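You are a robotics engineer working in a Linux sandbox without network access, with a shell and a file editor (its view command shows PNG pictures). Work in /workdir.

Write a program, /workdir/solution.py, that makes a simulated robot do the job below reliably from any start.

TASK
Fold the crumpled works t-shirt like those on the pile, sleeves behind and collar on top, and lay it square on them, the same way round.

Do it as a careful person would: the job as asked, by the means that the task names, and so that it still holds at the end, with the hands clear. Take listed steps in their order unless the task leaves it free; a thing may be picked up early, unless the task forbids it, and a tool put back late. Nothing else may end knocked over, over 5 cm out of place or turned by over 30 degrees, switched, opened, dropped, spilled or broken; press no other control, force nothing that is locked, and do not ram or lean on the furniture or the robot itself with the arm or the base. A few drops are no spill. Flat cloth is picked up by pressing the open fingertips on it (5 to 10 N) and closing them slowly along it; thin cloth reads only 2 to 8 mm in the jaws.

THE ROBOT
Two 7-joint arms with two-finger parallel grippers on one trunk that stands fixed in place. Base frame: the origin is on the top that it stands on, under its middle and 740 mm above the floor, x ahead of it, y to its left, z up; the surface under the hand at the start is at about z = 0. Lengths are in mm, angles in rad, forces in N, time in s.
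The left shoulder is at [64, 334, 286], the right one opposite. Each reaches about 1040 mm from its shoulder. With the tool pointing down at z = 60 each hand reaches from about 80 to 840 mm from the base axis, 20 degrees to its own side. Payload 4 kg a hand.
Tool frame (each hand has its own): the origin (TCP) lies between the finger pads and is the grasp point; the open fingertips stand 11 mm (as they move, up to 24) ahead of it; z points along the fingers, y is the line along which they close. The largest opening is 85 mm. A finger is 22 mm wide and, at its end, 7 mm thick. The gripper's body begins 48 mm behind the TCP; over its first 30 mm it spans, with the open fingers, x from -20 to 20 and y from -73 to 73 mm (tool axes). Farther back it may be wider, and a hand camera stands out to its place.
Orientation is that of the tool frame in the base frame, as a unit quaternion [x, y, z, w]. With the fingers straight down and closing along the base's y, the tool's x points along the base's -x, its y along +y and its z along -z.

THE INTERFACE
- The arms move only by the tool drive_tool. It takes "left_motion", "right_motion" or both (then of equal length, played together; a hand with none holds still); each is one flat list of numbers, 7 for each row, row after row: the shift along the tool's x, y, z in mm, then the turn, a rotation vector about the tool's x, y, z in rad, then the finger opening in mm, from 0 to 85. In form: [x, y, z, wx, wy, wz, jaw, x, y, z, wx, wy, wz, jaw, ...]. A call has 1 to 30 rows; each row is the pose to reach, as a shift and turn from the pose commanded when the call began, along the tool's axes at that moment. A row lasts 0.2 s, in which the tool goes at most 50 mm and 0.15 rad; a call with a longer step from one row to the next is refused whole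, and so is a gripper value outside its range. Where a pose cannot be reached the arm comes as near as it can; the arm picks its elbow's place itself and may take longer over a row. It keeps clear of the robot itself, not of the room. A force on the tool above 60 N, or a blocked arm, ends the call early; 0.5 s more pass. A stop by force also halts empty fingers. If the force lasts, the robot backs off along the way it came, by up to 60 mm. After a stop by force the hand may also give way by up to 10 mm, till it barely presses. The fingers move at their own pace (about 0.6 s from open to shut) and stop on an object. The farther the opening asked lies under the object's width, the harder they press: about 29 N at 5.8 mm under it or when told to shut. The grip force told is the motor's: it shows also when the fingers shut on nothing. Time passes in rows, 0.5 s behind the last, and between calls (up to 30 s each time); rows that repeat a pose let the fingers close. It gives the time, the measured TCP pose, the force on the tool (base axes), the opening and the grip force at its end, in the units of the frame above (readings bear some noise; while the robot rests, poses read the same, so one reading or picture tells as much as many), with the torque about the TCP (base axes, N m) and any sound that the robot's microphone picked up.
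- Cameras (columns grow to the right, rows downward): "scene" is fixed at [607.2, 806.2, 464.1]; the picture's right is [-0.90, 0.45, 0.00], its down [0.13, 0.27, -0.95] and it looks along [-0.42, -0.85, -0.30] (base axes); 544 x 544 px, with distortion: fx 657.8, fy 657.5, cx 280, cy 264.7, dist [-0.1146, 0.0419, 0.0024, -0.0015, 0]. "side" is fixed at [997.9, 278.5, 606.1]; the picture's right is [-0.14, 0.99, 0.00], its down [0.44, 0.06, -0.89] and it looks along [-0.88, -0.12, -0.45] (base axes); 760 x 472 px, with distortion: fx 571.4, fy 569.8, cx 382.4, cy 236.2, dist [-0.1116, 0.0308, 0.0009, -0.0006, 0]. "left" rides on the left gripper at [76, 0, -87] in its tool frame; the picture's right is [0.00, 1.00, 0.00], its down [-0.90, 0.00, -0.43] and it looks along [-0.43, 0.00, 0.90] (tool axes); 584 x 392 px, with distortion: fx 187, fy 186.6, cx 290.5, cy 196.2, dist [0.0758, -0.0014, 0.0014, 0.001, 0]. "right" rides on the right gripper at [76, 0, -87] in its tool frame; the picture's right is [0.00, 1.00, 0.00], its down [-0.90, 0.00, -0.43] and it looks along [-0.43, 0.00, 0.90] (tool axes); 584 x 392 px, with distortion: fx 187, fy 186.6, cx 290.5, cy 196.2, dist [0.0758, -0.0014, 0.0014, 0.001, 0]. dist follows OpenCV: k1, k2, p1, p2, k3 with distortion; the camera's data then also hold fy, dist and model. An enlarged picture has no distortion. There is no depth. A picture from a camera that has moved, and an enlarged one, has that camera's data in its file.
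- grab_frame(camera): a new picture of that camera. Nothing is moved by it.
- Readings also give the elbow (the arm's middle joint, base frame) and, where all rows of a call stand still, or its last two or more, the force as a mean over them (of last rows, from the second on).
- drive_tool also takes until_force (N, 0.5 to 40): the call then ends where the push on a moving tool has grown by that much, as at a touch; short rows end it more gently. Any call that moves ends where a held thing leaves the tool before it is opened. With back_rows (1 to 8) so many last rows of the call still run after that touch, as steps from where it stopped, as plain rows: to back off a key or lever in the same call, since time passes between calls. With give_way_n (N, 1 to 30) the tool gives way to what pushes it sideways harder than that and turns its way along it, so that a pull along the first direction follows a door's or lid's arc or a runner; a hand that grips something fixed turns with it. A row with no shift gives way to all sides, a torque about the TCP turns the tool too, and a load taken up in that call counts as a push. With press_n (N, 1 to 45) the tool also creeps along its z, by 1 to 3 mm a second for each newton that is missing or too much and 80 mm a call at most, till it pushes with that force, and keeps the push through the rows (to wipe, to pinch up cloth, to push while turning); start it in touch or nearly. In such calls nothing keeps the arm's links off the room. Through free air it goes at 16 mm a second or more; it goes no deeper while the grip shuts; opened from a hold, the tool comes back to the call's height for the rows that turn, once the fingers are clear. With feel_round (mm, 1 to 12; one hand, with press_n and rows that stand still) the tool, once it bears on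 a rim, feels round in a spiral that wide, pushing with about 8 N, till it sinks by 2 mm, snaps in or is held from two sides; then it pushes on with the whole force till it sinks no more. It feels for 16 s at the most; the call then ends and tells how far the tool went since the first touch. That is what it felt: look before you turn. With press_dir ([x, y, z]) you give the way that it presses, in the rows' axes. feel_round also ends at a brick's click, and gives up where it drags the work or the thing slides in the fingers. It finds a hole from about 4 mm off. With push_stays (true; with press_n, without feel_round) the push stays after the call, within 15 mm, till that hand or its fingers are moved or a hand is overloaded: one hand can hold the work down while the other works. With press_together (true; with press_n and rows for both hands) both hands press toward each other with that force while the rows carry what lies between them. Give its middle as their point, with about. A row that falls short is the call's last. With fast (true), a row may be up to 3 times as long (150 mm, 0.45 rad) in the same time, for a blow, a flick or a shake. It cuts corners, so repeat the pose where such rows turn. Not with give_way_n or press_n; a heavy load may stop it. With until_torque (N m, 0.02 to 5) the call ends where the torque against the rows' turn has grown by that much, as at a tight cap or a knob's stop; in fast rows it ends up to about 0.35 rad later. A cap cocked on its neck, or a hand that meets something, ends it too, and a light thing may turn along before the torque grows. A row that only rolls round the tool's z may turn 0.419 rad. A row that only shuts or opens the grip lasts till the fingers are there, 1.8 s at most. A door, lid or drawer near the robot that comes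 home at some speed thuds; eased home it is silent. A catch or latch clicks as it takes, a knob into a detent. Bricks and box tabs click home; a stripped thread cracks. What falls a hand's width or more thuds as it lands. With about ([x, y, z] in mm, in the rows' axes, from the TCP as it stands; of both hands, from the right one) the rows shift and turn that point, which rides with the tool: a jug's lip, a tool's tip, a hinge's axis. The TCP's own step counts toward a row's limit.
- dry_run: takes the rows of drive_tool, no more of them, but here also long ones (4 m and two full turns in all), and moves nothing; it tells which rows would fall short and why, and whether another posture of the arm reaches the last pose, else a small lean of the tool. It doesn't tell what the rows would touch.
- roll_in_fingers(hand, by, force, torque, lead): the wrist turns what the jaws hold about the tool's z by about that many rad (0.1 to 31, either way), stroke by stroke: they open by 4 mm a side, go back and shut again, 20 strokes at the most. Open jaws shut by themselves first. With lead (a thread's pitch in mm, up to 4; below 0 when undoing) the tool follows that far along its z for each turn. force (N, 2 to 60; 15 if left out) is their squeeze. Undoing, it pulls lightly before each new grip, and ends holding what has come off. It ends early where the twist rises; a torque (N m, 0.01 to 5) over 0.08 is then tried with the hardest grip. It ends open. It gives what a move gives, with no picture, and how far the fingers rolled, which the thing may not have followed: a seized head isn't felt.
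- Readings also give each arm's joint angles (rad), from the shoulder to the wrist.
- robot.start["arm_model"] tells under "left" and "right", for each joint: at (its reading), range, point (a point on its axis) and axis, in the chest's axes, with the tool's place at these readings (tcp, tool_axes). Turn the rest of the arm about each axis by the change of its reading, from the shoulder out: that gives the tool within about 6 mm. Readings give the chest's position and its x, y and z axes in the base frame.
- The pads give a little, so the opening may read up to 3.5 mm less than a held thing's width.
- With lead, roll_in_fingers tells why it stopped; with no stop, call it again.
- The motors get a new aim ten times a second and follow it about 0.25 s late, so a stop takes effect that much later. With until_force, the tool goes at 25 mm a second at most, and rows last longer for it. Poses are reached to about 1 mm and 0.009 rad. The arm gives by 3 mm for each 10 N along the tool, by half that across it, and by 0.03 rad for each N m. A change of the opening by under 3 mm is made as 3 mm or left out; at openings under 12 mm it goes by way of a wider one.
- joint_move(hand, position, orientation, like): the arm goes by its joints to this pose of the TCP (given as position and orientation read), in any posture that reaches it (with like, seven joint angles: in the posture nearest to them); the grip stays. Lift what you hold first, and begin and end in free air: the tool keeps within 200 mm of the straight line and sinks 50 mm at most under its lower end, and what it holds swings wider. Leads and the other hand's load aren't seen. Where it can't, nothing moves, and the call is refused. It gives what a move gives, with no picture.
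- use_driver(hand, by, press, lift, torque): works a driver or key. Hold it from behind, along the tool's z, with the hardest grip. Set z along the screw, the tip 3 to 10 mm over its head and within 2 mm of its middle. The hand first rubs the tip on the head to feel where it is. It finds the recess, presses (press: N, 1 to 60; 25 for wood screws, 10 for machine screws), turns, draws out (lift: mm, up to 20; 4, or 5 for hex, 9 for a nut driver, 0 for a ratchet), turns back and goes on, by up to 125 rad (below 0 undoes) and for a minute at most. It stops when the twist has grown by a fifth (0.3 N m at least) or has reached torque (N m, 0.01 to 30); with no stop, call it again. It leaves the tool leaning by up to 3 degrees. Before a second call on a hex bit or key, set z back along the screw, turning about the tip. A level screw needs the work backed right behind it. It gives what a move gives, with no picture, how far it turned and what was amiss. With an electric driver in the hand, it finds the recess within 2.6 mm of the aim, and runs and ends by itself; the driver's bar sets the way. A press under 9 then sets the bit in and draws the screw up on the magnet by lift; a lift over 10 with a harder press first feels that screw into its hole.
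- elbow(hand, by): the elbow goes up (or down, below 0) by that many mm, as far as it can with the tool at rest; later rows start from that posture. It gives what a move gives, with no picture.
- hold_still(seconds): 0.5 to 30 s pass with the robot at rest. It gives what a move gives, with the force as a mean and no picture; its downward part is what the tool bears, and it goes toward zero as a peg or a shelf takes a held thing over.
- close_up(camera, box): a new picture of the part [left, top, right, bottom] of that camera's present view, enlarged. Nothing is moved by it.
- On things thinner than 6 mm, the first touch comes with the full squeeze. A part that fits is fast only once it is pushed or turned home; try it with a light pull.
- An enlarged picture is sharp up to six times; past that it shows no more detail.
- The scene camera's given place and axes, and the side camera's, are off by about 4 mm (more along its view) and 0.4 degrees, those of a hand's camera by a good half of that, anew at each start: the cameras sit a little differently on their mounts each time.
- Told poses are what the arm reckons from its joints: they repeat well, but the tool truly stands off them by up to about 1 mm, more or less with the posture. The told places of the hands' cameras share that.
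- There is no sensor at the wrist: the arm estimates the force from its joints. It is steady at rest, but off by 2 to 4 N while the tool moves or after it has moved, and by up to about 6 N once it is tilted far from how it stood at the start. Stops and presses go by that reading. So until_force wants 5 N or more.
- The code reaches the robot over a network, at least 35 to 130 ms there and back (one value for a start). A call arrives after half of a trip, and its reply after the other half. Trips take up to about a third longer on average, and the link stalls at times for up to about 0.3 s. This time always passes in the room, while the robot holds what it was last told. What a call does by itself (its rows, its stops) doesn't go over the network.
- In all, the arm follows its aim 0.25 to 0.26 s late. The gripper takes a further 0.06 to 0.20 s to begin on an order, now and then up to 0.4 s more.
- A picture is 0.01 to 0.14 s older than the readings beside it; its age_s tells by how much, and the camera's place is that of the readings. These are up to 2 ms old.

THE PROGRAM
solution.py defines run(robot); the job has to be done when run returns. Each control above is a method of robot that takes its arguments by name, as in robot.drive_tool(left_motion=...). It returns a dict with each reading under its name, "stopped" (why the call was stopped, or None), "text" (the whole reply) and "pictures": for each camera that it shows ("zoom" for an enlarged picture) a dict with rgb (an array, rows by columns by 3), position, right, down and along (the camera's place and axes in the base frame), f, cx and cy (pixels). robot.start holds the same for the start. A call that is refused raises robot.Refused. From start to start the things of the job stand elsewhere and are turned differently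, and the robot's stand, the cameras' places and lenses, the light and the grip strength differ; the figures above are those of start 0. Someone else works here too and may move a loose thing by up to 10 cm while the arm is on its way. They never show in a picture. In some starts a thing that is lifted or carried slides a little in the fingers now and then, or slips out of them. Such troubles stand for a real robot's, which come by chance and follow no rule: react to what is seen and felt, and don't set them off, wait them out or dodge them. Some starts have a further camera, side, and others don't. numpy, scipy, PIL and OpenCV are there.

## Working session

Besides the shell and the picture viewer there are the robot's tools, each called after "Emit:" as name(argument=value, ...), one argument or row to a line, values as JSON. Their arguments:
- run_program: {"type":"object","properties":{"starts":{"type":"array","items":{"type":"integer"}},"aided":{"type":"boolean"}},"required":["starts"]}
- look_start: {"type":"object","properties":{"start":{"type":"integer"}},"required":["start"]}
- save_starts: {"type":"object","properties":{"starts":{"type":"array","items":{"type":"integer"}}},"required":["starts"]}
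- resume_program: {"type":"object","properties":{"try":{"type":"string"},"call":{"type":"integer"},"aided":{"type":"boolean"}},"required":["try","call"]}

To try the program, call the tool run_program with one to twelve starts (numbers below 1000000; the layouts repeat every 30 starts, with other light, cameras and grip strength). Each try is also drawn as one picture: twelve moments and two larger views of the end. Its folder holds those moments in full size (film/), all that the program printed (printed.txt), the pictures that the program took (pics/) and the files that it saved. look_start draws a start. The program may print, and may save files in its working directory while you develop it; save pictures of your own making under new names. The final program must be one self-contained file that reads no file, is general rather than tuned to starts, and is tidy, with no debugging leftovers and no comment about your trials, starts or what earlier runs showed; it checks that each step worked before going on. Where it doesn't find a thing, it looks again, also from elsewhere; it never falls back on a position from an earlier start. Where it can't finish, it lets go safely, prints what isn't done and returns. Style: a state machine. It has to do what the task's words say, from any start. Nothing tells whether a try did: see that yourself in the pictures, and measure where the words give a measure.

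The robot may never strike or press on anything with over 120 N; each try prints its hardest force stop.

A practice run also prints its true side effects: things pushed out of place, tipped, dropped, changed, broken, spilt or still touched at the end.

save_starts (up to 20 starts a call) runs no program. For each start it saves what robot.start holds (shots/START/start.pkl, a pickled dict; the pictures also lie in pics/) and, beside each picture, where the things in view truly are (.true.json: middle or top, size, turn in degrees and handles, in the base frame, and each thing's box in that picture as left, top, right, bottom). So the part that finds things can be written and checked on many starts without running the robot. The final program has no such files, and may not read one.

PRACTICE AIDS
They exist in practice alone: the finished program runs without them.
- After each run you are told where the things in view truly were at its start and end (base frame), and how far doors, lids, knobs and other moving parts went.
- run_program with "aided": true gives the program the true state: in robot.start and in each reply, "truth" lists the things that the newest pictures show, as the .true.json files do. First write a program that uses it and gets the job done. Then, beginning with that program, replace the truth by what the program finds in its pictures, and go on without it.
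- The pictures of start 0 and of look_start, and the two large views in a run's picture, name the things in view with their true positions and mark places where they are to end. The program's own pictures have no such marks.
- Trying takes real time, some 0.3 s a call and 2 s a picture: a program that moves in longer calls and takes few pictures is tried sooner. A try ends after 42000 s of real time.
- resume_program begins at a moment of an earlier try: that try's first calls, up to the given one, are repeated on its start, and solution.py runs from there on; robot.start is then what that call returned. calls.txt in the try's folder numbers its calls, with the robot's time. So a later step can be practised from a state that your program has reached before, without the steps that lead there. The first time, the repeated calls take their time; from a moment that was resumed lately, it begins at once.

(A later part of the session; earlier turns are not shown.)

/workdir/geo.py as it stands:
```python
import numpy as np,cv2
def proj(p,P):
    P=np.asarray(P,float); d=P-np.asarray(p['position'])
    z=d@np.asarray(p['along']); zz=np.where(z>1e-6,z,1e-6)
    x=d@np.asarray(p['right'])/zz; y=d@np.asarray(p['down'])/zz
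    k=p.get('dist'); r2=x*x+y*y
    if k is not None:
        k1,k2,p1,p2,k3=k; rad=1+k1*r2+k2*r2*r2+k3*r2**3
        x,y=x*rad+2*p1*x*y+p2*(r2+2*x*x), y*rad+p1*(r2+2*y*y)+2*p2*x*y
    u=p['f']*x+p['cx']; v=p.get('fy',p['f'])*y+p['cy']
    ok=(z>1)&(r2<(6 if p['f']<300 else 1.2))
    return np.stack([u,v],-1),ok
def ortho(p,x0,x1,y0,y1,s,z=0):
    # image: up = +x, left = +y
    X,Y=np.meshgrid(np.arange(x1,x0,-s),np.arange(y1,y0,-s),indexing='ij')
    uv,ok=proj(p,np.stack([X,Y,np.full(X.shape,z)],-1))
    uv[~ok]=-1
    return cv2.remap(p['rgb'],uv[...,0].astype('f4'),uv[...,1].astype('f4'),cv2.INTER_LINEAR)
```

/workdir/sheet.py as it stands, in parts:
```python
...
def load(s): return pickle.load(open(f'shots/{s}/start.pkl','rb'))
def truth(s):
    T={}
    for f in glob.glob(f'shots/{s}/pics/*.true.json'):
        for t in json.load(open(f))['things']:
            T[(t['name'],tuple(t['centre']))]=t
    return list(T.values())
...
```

View /workdir/v/a.png

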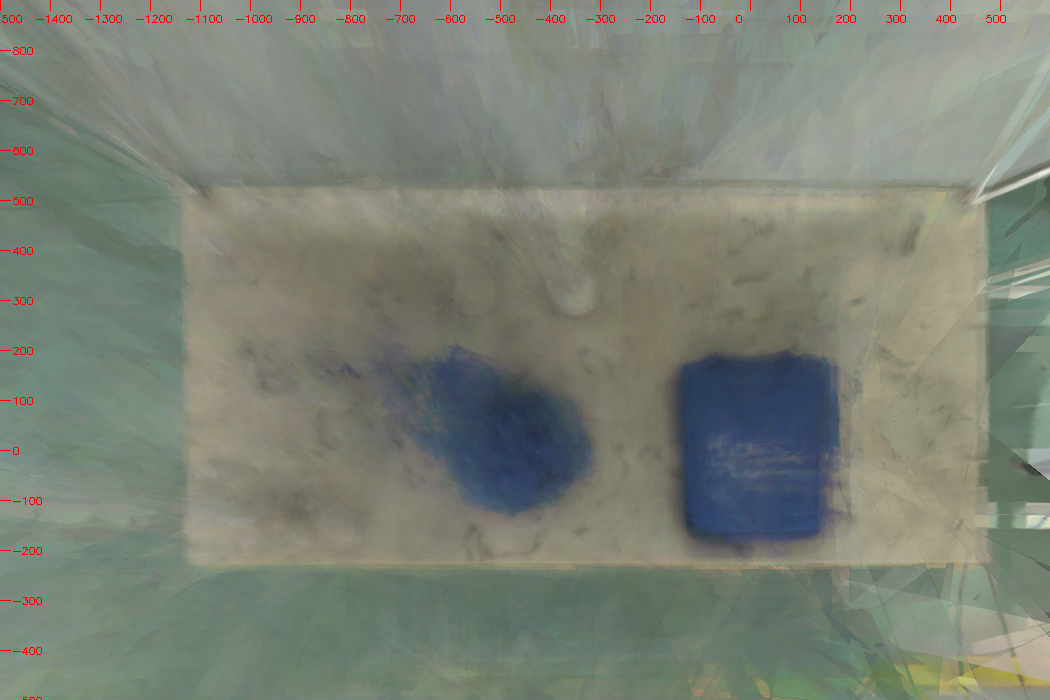

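```bash
cd /workdir; mkdir -p src
cat > src/base0.py <<'E'
import time, pickle
import numpy as np, cv2
from scipy.spatial.transform import Rotation as Rot, Slerp
A=np.array
def unit(v): v=A(v,float); return v/np.linalg.norm(v)
def frame(z,y):
    z=unit(z); y=A(y,float); y=unit(y-z*(y@z)); return np.column_stack([np.cross(y,z),y,z])
def down(yaw=0.): return frame([0,0,-1],[-np.sin(yaw),np.cos(yaw),0])
class Bot:
    def __init__(s,robot):
        s.r=robot; s.last=robot.start; s.jaw={'left':85.,'right':85.}; s.n=0; s.t0=time.time()
    def pose(s,h): return A(s.last[h+'_position'],float),Rot.from_quat(s.last[h+'_orientation']).as_matrix()
    def log(s,tag):
        d=s.last
        print(f"{tag} t={d['time']} real={time.time()-s.t0:.0f} L={d['left_position']} w={d['left_width']} F={d['left_ft_force']} R={d['right_position']} w={d['right_width']} F={d['right_ft_force']} stop={d['stopped']}")
        for t in d.get('truth',[]) or []:
            if t['name']=='works t-shirt': print('   ',{k:t[k] for k in t if k not in('name','box','corners')})
    def rows(s,paths,**kw):
        n=max(len(p) for p in paths.values())
        for i in range(0,n,30):
            a={}
            for h,p in paths.items():
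                p0,R0=s.pose(h) if i==0 else (p[min(i-1,len(p)-1)][0],p[min(i-1,len(p)-1)][1]); out=[]
                for k in range(i,min(n,i+30)):
                    q,R,j=p[min(k,len(p)-1)]
                    out+=list(R0.T@(q-p0))+list(Rot.from_matrix(R0.T@R).as_rotvec())+[j]
                    s.jaw[h]=j
                a[h+'_motion']=[float(x) for x in out]
            s.last=s.r.drive_tool(**a,**kw)
            if s.last['stopped']: print('STOP',s.last['stopped']); break
        return s.last
    def go(s,step=45.,turn=.14,jaw={},nmin=1,kw={},**ways):
        """ways: hand=[(p,R),...] with equal counts"""
        cur={h:s.pose(h) for h in ways}; paths={h:[] for h in ways}
        for k in range(max(len(w) for w in ways.values())):
            tg={}
            for h,w in ways.items():
                p,R=w[min(k,len(w)-1)]; tg[h]=(cur[h][0] if p is None else A(p,float),cur[h][1] if R is None else R)
            n=max(nmin,*[int(np.ceil(max(np.linalg.norm(tg[h][0]-cur[h][0])/step,Rot.from_matrix(cur[h][1].T@tg[h][1]).magnitude()/turn))) for h in ways])
            for h in ways:
                w=Rot.from_matrix(cur[h][1].T@tg[h][1]).as_rotvec()
                for i in range(1,n+1):
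                    paths[h].append((cur[h][0]+(tg[h][0]-cur[h][0])*i/n,cur[h][1]@Rot.from_rotvec(w*i/n).as_matrix(),jaw.get(h,s.jaw[h])))
            cur=tg
        return s.rows(paths,**kw)
    def grip(s,h,js,**kw):
        p,R=s.pose(h); return s.rows({h:[(p,R,float(j)) for j in js]},**kw)
    def snap(s,tag,*cams):
        for c in cams:
            s.last=s.r.grab_frame(camera=c); s.n+=1
        s.log(tag)
E
cat > src/e1.py <<'E'
def run(robot):
    b=Bot(robot)
    sh=[t for t in robot.start['truth'] if t['name']=='works t-shirt'][0]
    c=A(sh['centre'])
    b.log('start')
    b.go(left=[([c[0],c[1],250],None)],right=[([560,-300,420],None)])
    print(b.last['text']); print(b.last.keys(), b.last['pictures'].keys())
    b.log('above')
    b.go(left=[([c[0],c[1],70],None)],step=30); b.log('down')
    b.grip('left',[60,40,20,0,0]); b.log('shut')
    b.go(left=[([c[0],c[1],400],None),([420,120,700],None)]); b.snap('up','scene','side')
    b.go(right=[([520,-330,420],frame([-0.15,1,0],[1,0,0]))]); b.snap('look','right')
    b.last=robot.hold_still(seconds=2); b.snap('still','right')
E
cat src/base0.py src/e1.py > solution.py
```

```text
(no output)
```

Emit:
run_program(
  starts=[0],
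  aided=true,
)

```text
start 0: the program crashed; ended at 11 s after 6 calls; force stops 0; side effects: wear tee is still touched; picture: runs/004_start0/film.png
truly, at the start (base frame, mm): works t-shirt middle [305.0, 158.0, 45.0], its own corners (two of the hem, then the upper outer ends) [[293.0, 157.0, 55.0], [337.0, 78.0, 2.0], [296.0, 133.0, 1.0], [427.0, 190.0, 1.0]], the middle of its top edge [343.0, 163.0, 4.0], 13% lying open; folded works t-shirt middle [600.0, 426.0, 29.0], turned 46.0 degrees; folded works t-shirt middle [592.0, 444.0, 9.0], turned 44.0 degrees
truly, at the end (base frame, mm): works t-shirt middle [315.0, 142.0, 337.0], its own corners (two of the hem, then the upper outer ends) [[329.0, 149.0, 449.0], [404.0, 108.0, 148.0], [243.0, 126.0, 97.0], [351.0, 190.0, 230.0]], the middle of its top edge [296.0, 175.0, 219.0], 9% lying open
right joints allow a turn about the tool's z of: [6.283, 0.0]
chest position: [0.1, -0.0, 285.9]
chest axes: [[1.0, -0.0001, 0.0], [0.0001, 1.0, 0.0], [0.0, 0.0, 1.0]]
dict_keys(['stopped', 'text', 'time', 'left_position', 'left_orientation', 'left_ft_force', 'left_ft_torque', 'left_width', 'left_grasp_force', 'left_joint angles', 'left_elbow', 'right_position', 'right_orientation', 'right_ft_force', 'right_ft_torque', 'right_width', 'right_grasp_force', 'right_joint angles', 'right_elbow', "left joints allow a turn about the tool's z of", "right joints allow a turn about the tool's z of", 'chest position', 'chest axes', 'truth', 'pictures']) dict_keys([])
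above t=2.4 real=5 L=[304.6, 157.8, 249.9] w=85.3 F=[-0.2, 2.2, 0.7] R=[559.5, -300.7, 420.0] w=85.3 F=[-0.3, 0.1, 0.3] stop=None
    {'centre': [305.0, 158.0, 45.0], 'top_z': 133.0, 'own_corners': [[293.0, 157.0, 55.0], [337.0, 78.0, 2.0], [296.0, 133.0, 1.0], [427.0, 190.0, 1.0]], 'lies_open': 0.13, 'neck': [343.0, 163.0, 4.0]}
down t=4.2 real=28 L=[304.8, 158.2, 70.3] w=85.3 F=[0.1, 1.2, 2.0] R=[559.6, -300.5, 420.4] w=85.3 F=[0.0, -0.2, 0.2] stop=None
    {'centre': [305.0, 159.0, 36.0], 'top_z': 112.0, 'own_corners': [[293.0, 158.0, 44.0], [337.0, 78.0, 1.0], [296.0, 133.0, 1.0], [427.0, 190.0, 1.0]], 'lies_open': 0.13, 'neck': [343.0, 163.0, 3.0]}
shut t=8.2 real=185 L=[305.3, 158.1, 70.8] w=11.6 F=[0.4, 2.0, 2.7] R=[559.7, -300.5, 420.2] w=85.3 F=[0.1, -0.1, 0.1] stop=None
    {'centre': [304.0, 157.0, 33.0], 'top_z': 107.0, 'own_corners': [[291.0, 157.0, 29.0], [337.0, 78.0, 2.0], [296.0, 132.0, 1.0], [427.0, 190.0, 1.0]], 'lies_open': 0.13, 'neck': [344.0, 163.0, 3.0]}
Traceback (most recent call last):
  File "solution.py", line 62, in run
    b.go(left=[([c[0],c[1],400],None),([420,120,700],None)]); b.snap('up','scene','side')
                                                              ~~~~~~^^^^^^^^^^^^^^^^^^^^^
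  File "solution.py", line 51, in snap
    s.log(tag)
    ~~~~~^^^^^
  File "solution.py", line 15, in log
    print(f"{tag} t={d['time']} real={time.time()-s.t0:.0f} L={d['left_position']} w={d['left_width']} F={d['left_ft_force']} R={d['right_position']} w={d['right_width']} F={d['right_ft_force']} stop={d['stopped']}")
                     ~^^^^^^^^
KeyError: 'time'
```

View /workdir/runs/004_start0/film.png

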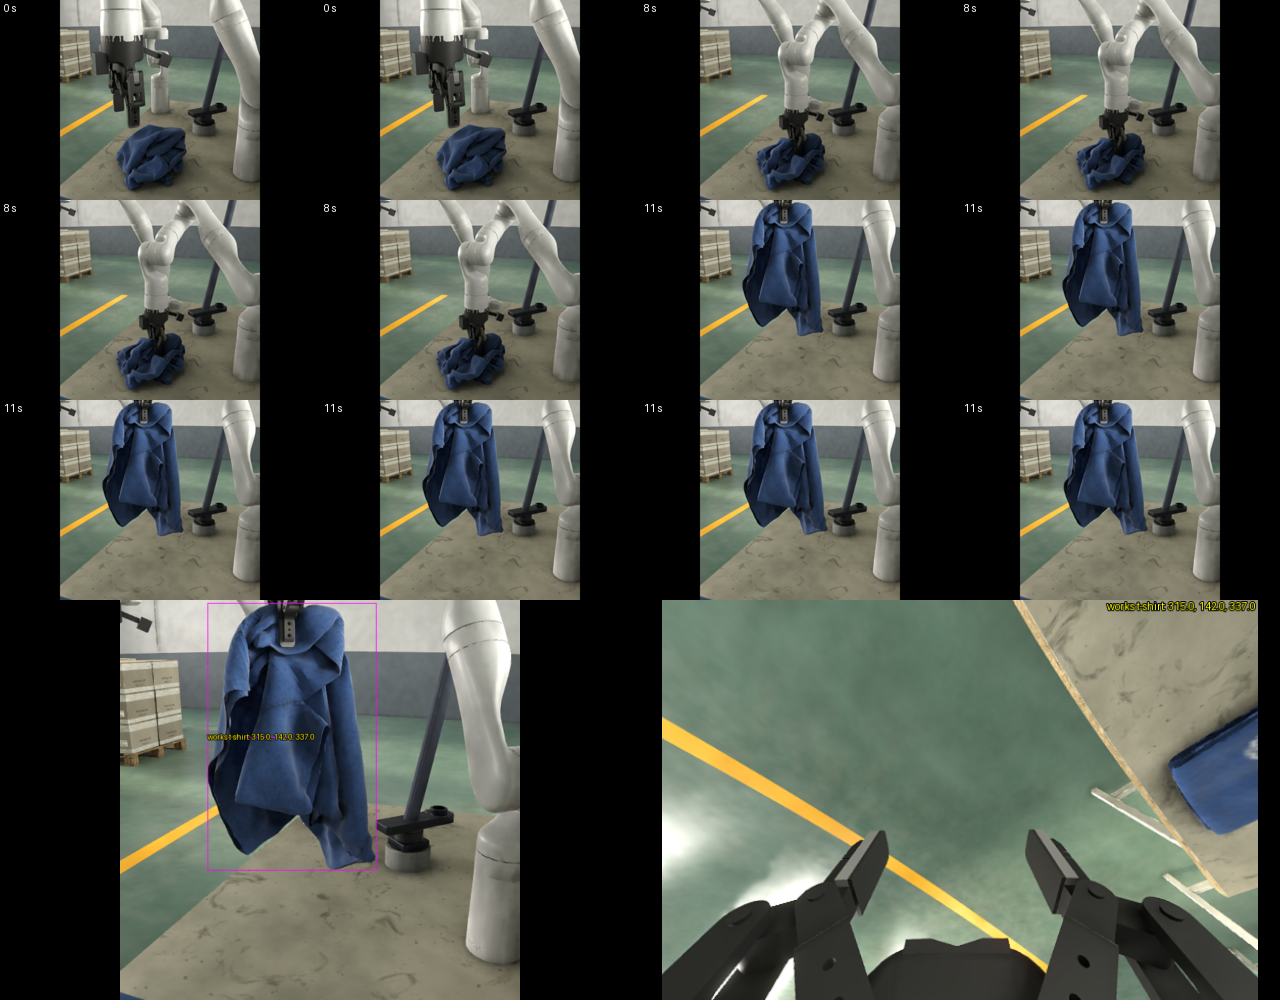

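```bash
cd /workdir; ls -R runs/004_start0; cat runs/004_start0/calls.txt | cut -c1-200; head -40 runs/004_start0/printed.txt; python3 -c "import mujoco; print(mujoco.__version__)"; lscpu | egrep "Model name|MHz|Flags" | cut -c1-900
```

```text
runs/004_start0:
calls.txt
film
film.png
pics
printed.txt
solution.py

runs/004_start0/film:
00_0s.png
01_0s.png
02_8s.png
03_8s.png
04_8s.png
05_8s.png
06_11s.png
07_11s.png
08_11s.png
09_11s.png
10_11s.png
11_11s.png

runs/004_start0/pics:
000_left.json
000_left.png
000_right.json
000_right.png
000_scene.json
000_scene.png
000_side.json
000_side.png
006_scene.json
006_scene.png
007_side.json
007_side.png
1 2.4 s drive_tool
2 4.2 s drive_tool
3 8.2 s drive_tool
4 10.9 s drive_tool
5 11.0 s grab_frame
6 11.1 s grab_frame
start t=0.0 real=0 L=[472.4, 378.7, 298.5] w=85.3 F=[0.0, 0.0, 0.0] R=[376.0, -23.2, 282.6] w=85.3 F=[0.0, 0.0, 0.0] stop=None
    {'centre': [305.0, 158.0, 45.0], 'top_z': 133.0, 'own_corners': [[293.0, 157.0, 55.0], [337.0, 78.0, 2.0], [296.0, 133.0, 1.0], [427.0, 190.0, 1.0]], 'lies_open': 0.13, 'neck': [343.0, 163.0, 4.0]}
time: 2.4
left_position: [304.6, 157.8, 249.9]
left_orientation: [-0.001, 1.0, 0.0, 0.002]
left_ft_force: [-0.2, 2.2, 0.7]
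left_ft_torque: [-0.25, -0.1, -0.06]
left_width: 85.3
left_grasp_force: 0.1
left_joint angles: [1.799, 0.717, 1.962, 2.035, -0.658, 1.454, -2.784]
left_elbow: [10.0, 52.9, 599.1]
right_position: [559.5, -300.7, 420.0]
right_orientation: [0.0, 1.0, 0.001, 0.001]
right_ft_force: [-0.3, 0.1, 0.3]
right_ft_torque: [0.09, -0.11, -0.03]
right_width: 85.3
right_grasp_force: 0.1
right_joint angles: [0.017, 0.482, -0.08, 0.866, 0.037, 1.794, 3.063]
right_elbow: [254.0, -331.9, 659.0]
left joints allow a turn about the tool's z of: [6.283, -0.698]
right joints allow a turn about the tool's z of: [6.283, 0.0]
chest position: [0.1, -0.0, 285.9]
chest axes: [[1.0, -0.0001, 0.0], [0.0001, 1.0, 0.0], [0.0, 0.0, 1.0]]
dict_keys(['stopped', 'text', 'time', 'left_position', 'left_orientation', 'left_ft_force', 'left_ft_torque', 'left_width', 'left_grasp_force', 'left_joint angles', 'left_elbow', 'right_position', 'right_orientation', 'right_ft_force', 'right_ft_torque', 'right_width', 'right_grasp_force', 'right_joint angles', 'right_elbow', "left joints allow a turn about the tool's z of", "right joints allow a turn about the tool's z of", 'chest position', 'chest axes', 'truth', 'pictures']) dict_keys([])
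above t=2.4 real=5 L=[304.6, 157.8, 249.9] w=85.3 F=[-0.2, 2.2, 0.7] R=[559.5, -300.7, 420.0] w=85.3 F=[-0.3, 0.1, 0.3] stop=None
    {'centre': [305.0, 158.0, 45.0], 'top_z': 133.0, 'own_corners': [[293.0, 157.0, 55.0], [337.0, 78.0, 2.0], [296.0, 133.0, 1.0], [427.0, 190.0, 1.0]], 'lies_open': 0.13, 'neck': [343.0, 163.0, 4.0]}
down t=4.2 real=28 L=[304.8, 158.2, 70.3] w=85.3 F=[0.1, 1.2, 2.0] R=[559.6, -300.5, 420.4] w=85.3 F=[0.0, -0.2, 0.2] stop=None
    {'centre': [305.0, 159.0, 36.0], 'top_z': 112.0, 'own_corners': [[293.0, 158.0, 44.0], [337.0, 78.0, 1.0], [296.0, 133.0, 1.0], [427.0, 190.0, 1.0]], 'lies_open': 0.13, 'neck': [343.0, 163.0, 3.0]}
shut t=8.2 real=185 L=[305.3, 158.1, 70.8] w=11.6 F=[0.4, 2.0, 2.7] R=[559.7, -300.5, 420.2] w=85.3 F=[0.1, -0.1, 0.1] stop=None
    {'centre': [304.0, 157.0, 33.0], 'top_z': 107.0, 'own_corners': [[291.0, 157.0, 29.0], [337.0, 78.0, 2.0], [296.0, 132.0, 1.0], [427.0, 190.0, 1.0]], 'lies_open': 0.13, 'neck': [344.0, 163.0, 3.0]}
Traceback (most recent call last):
  File "solution.py", line 62, in run
    b.go(left=[([c[0],c[1],400],None),([420,120,700],None)]); b.snap('up','scene','side')
                                                              ~~~~~~^^^^^^^^^^^^^^^^^^^^^
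  File "solution.py", line 51, in snap
    s.log(tag)
3.10.0bash: lscpu: command not found
```

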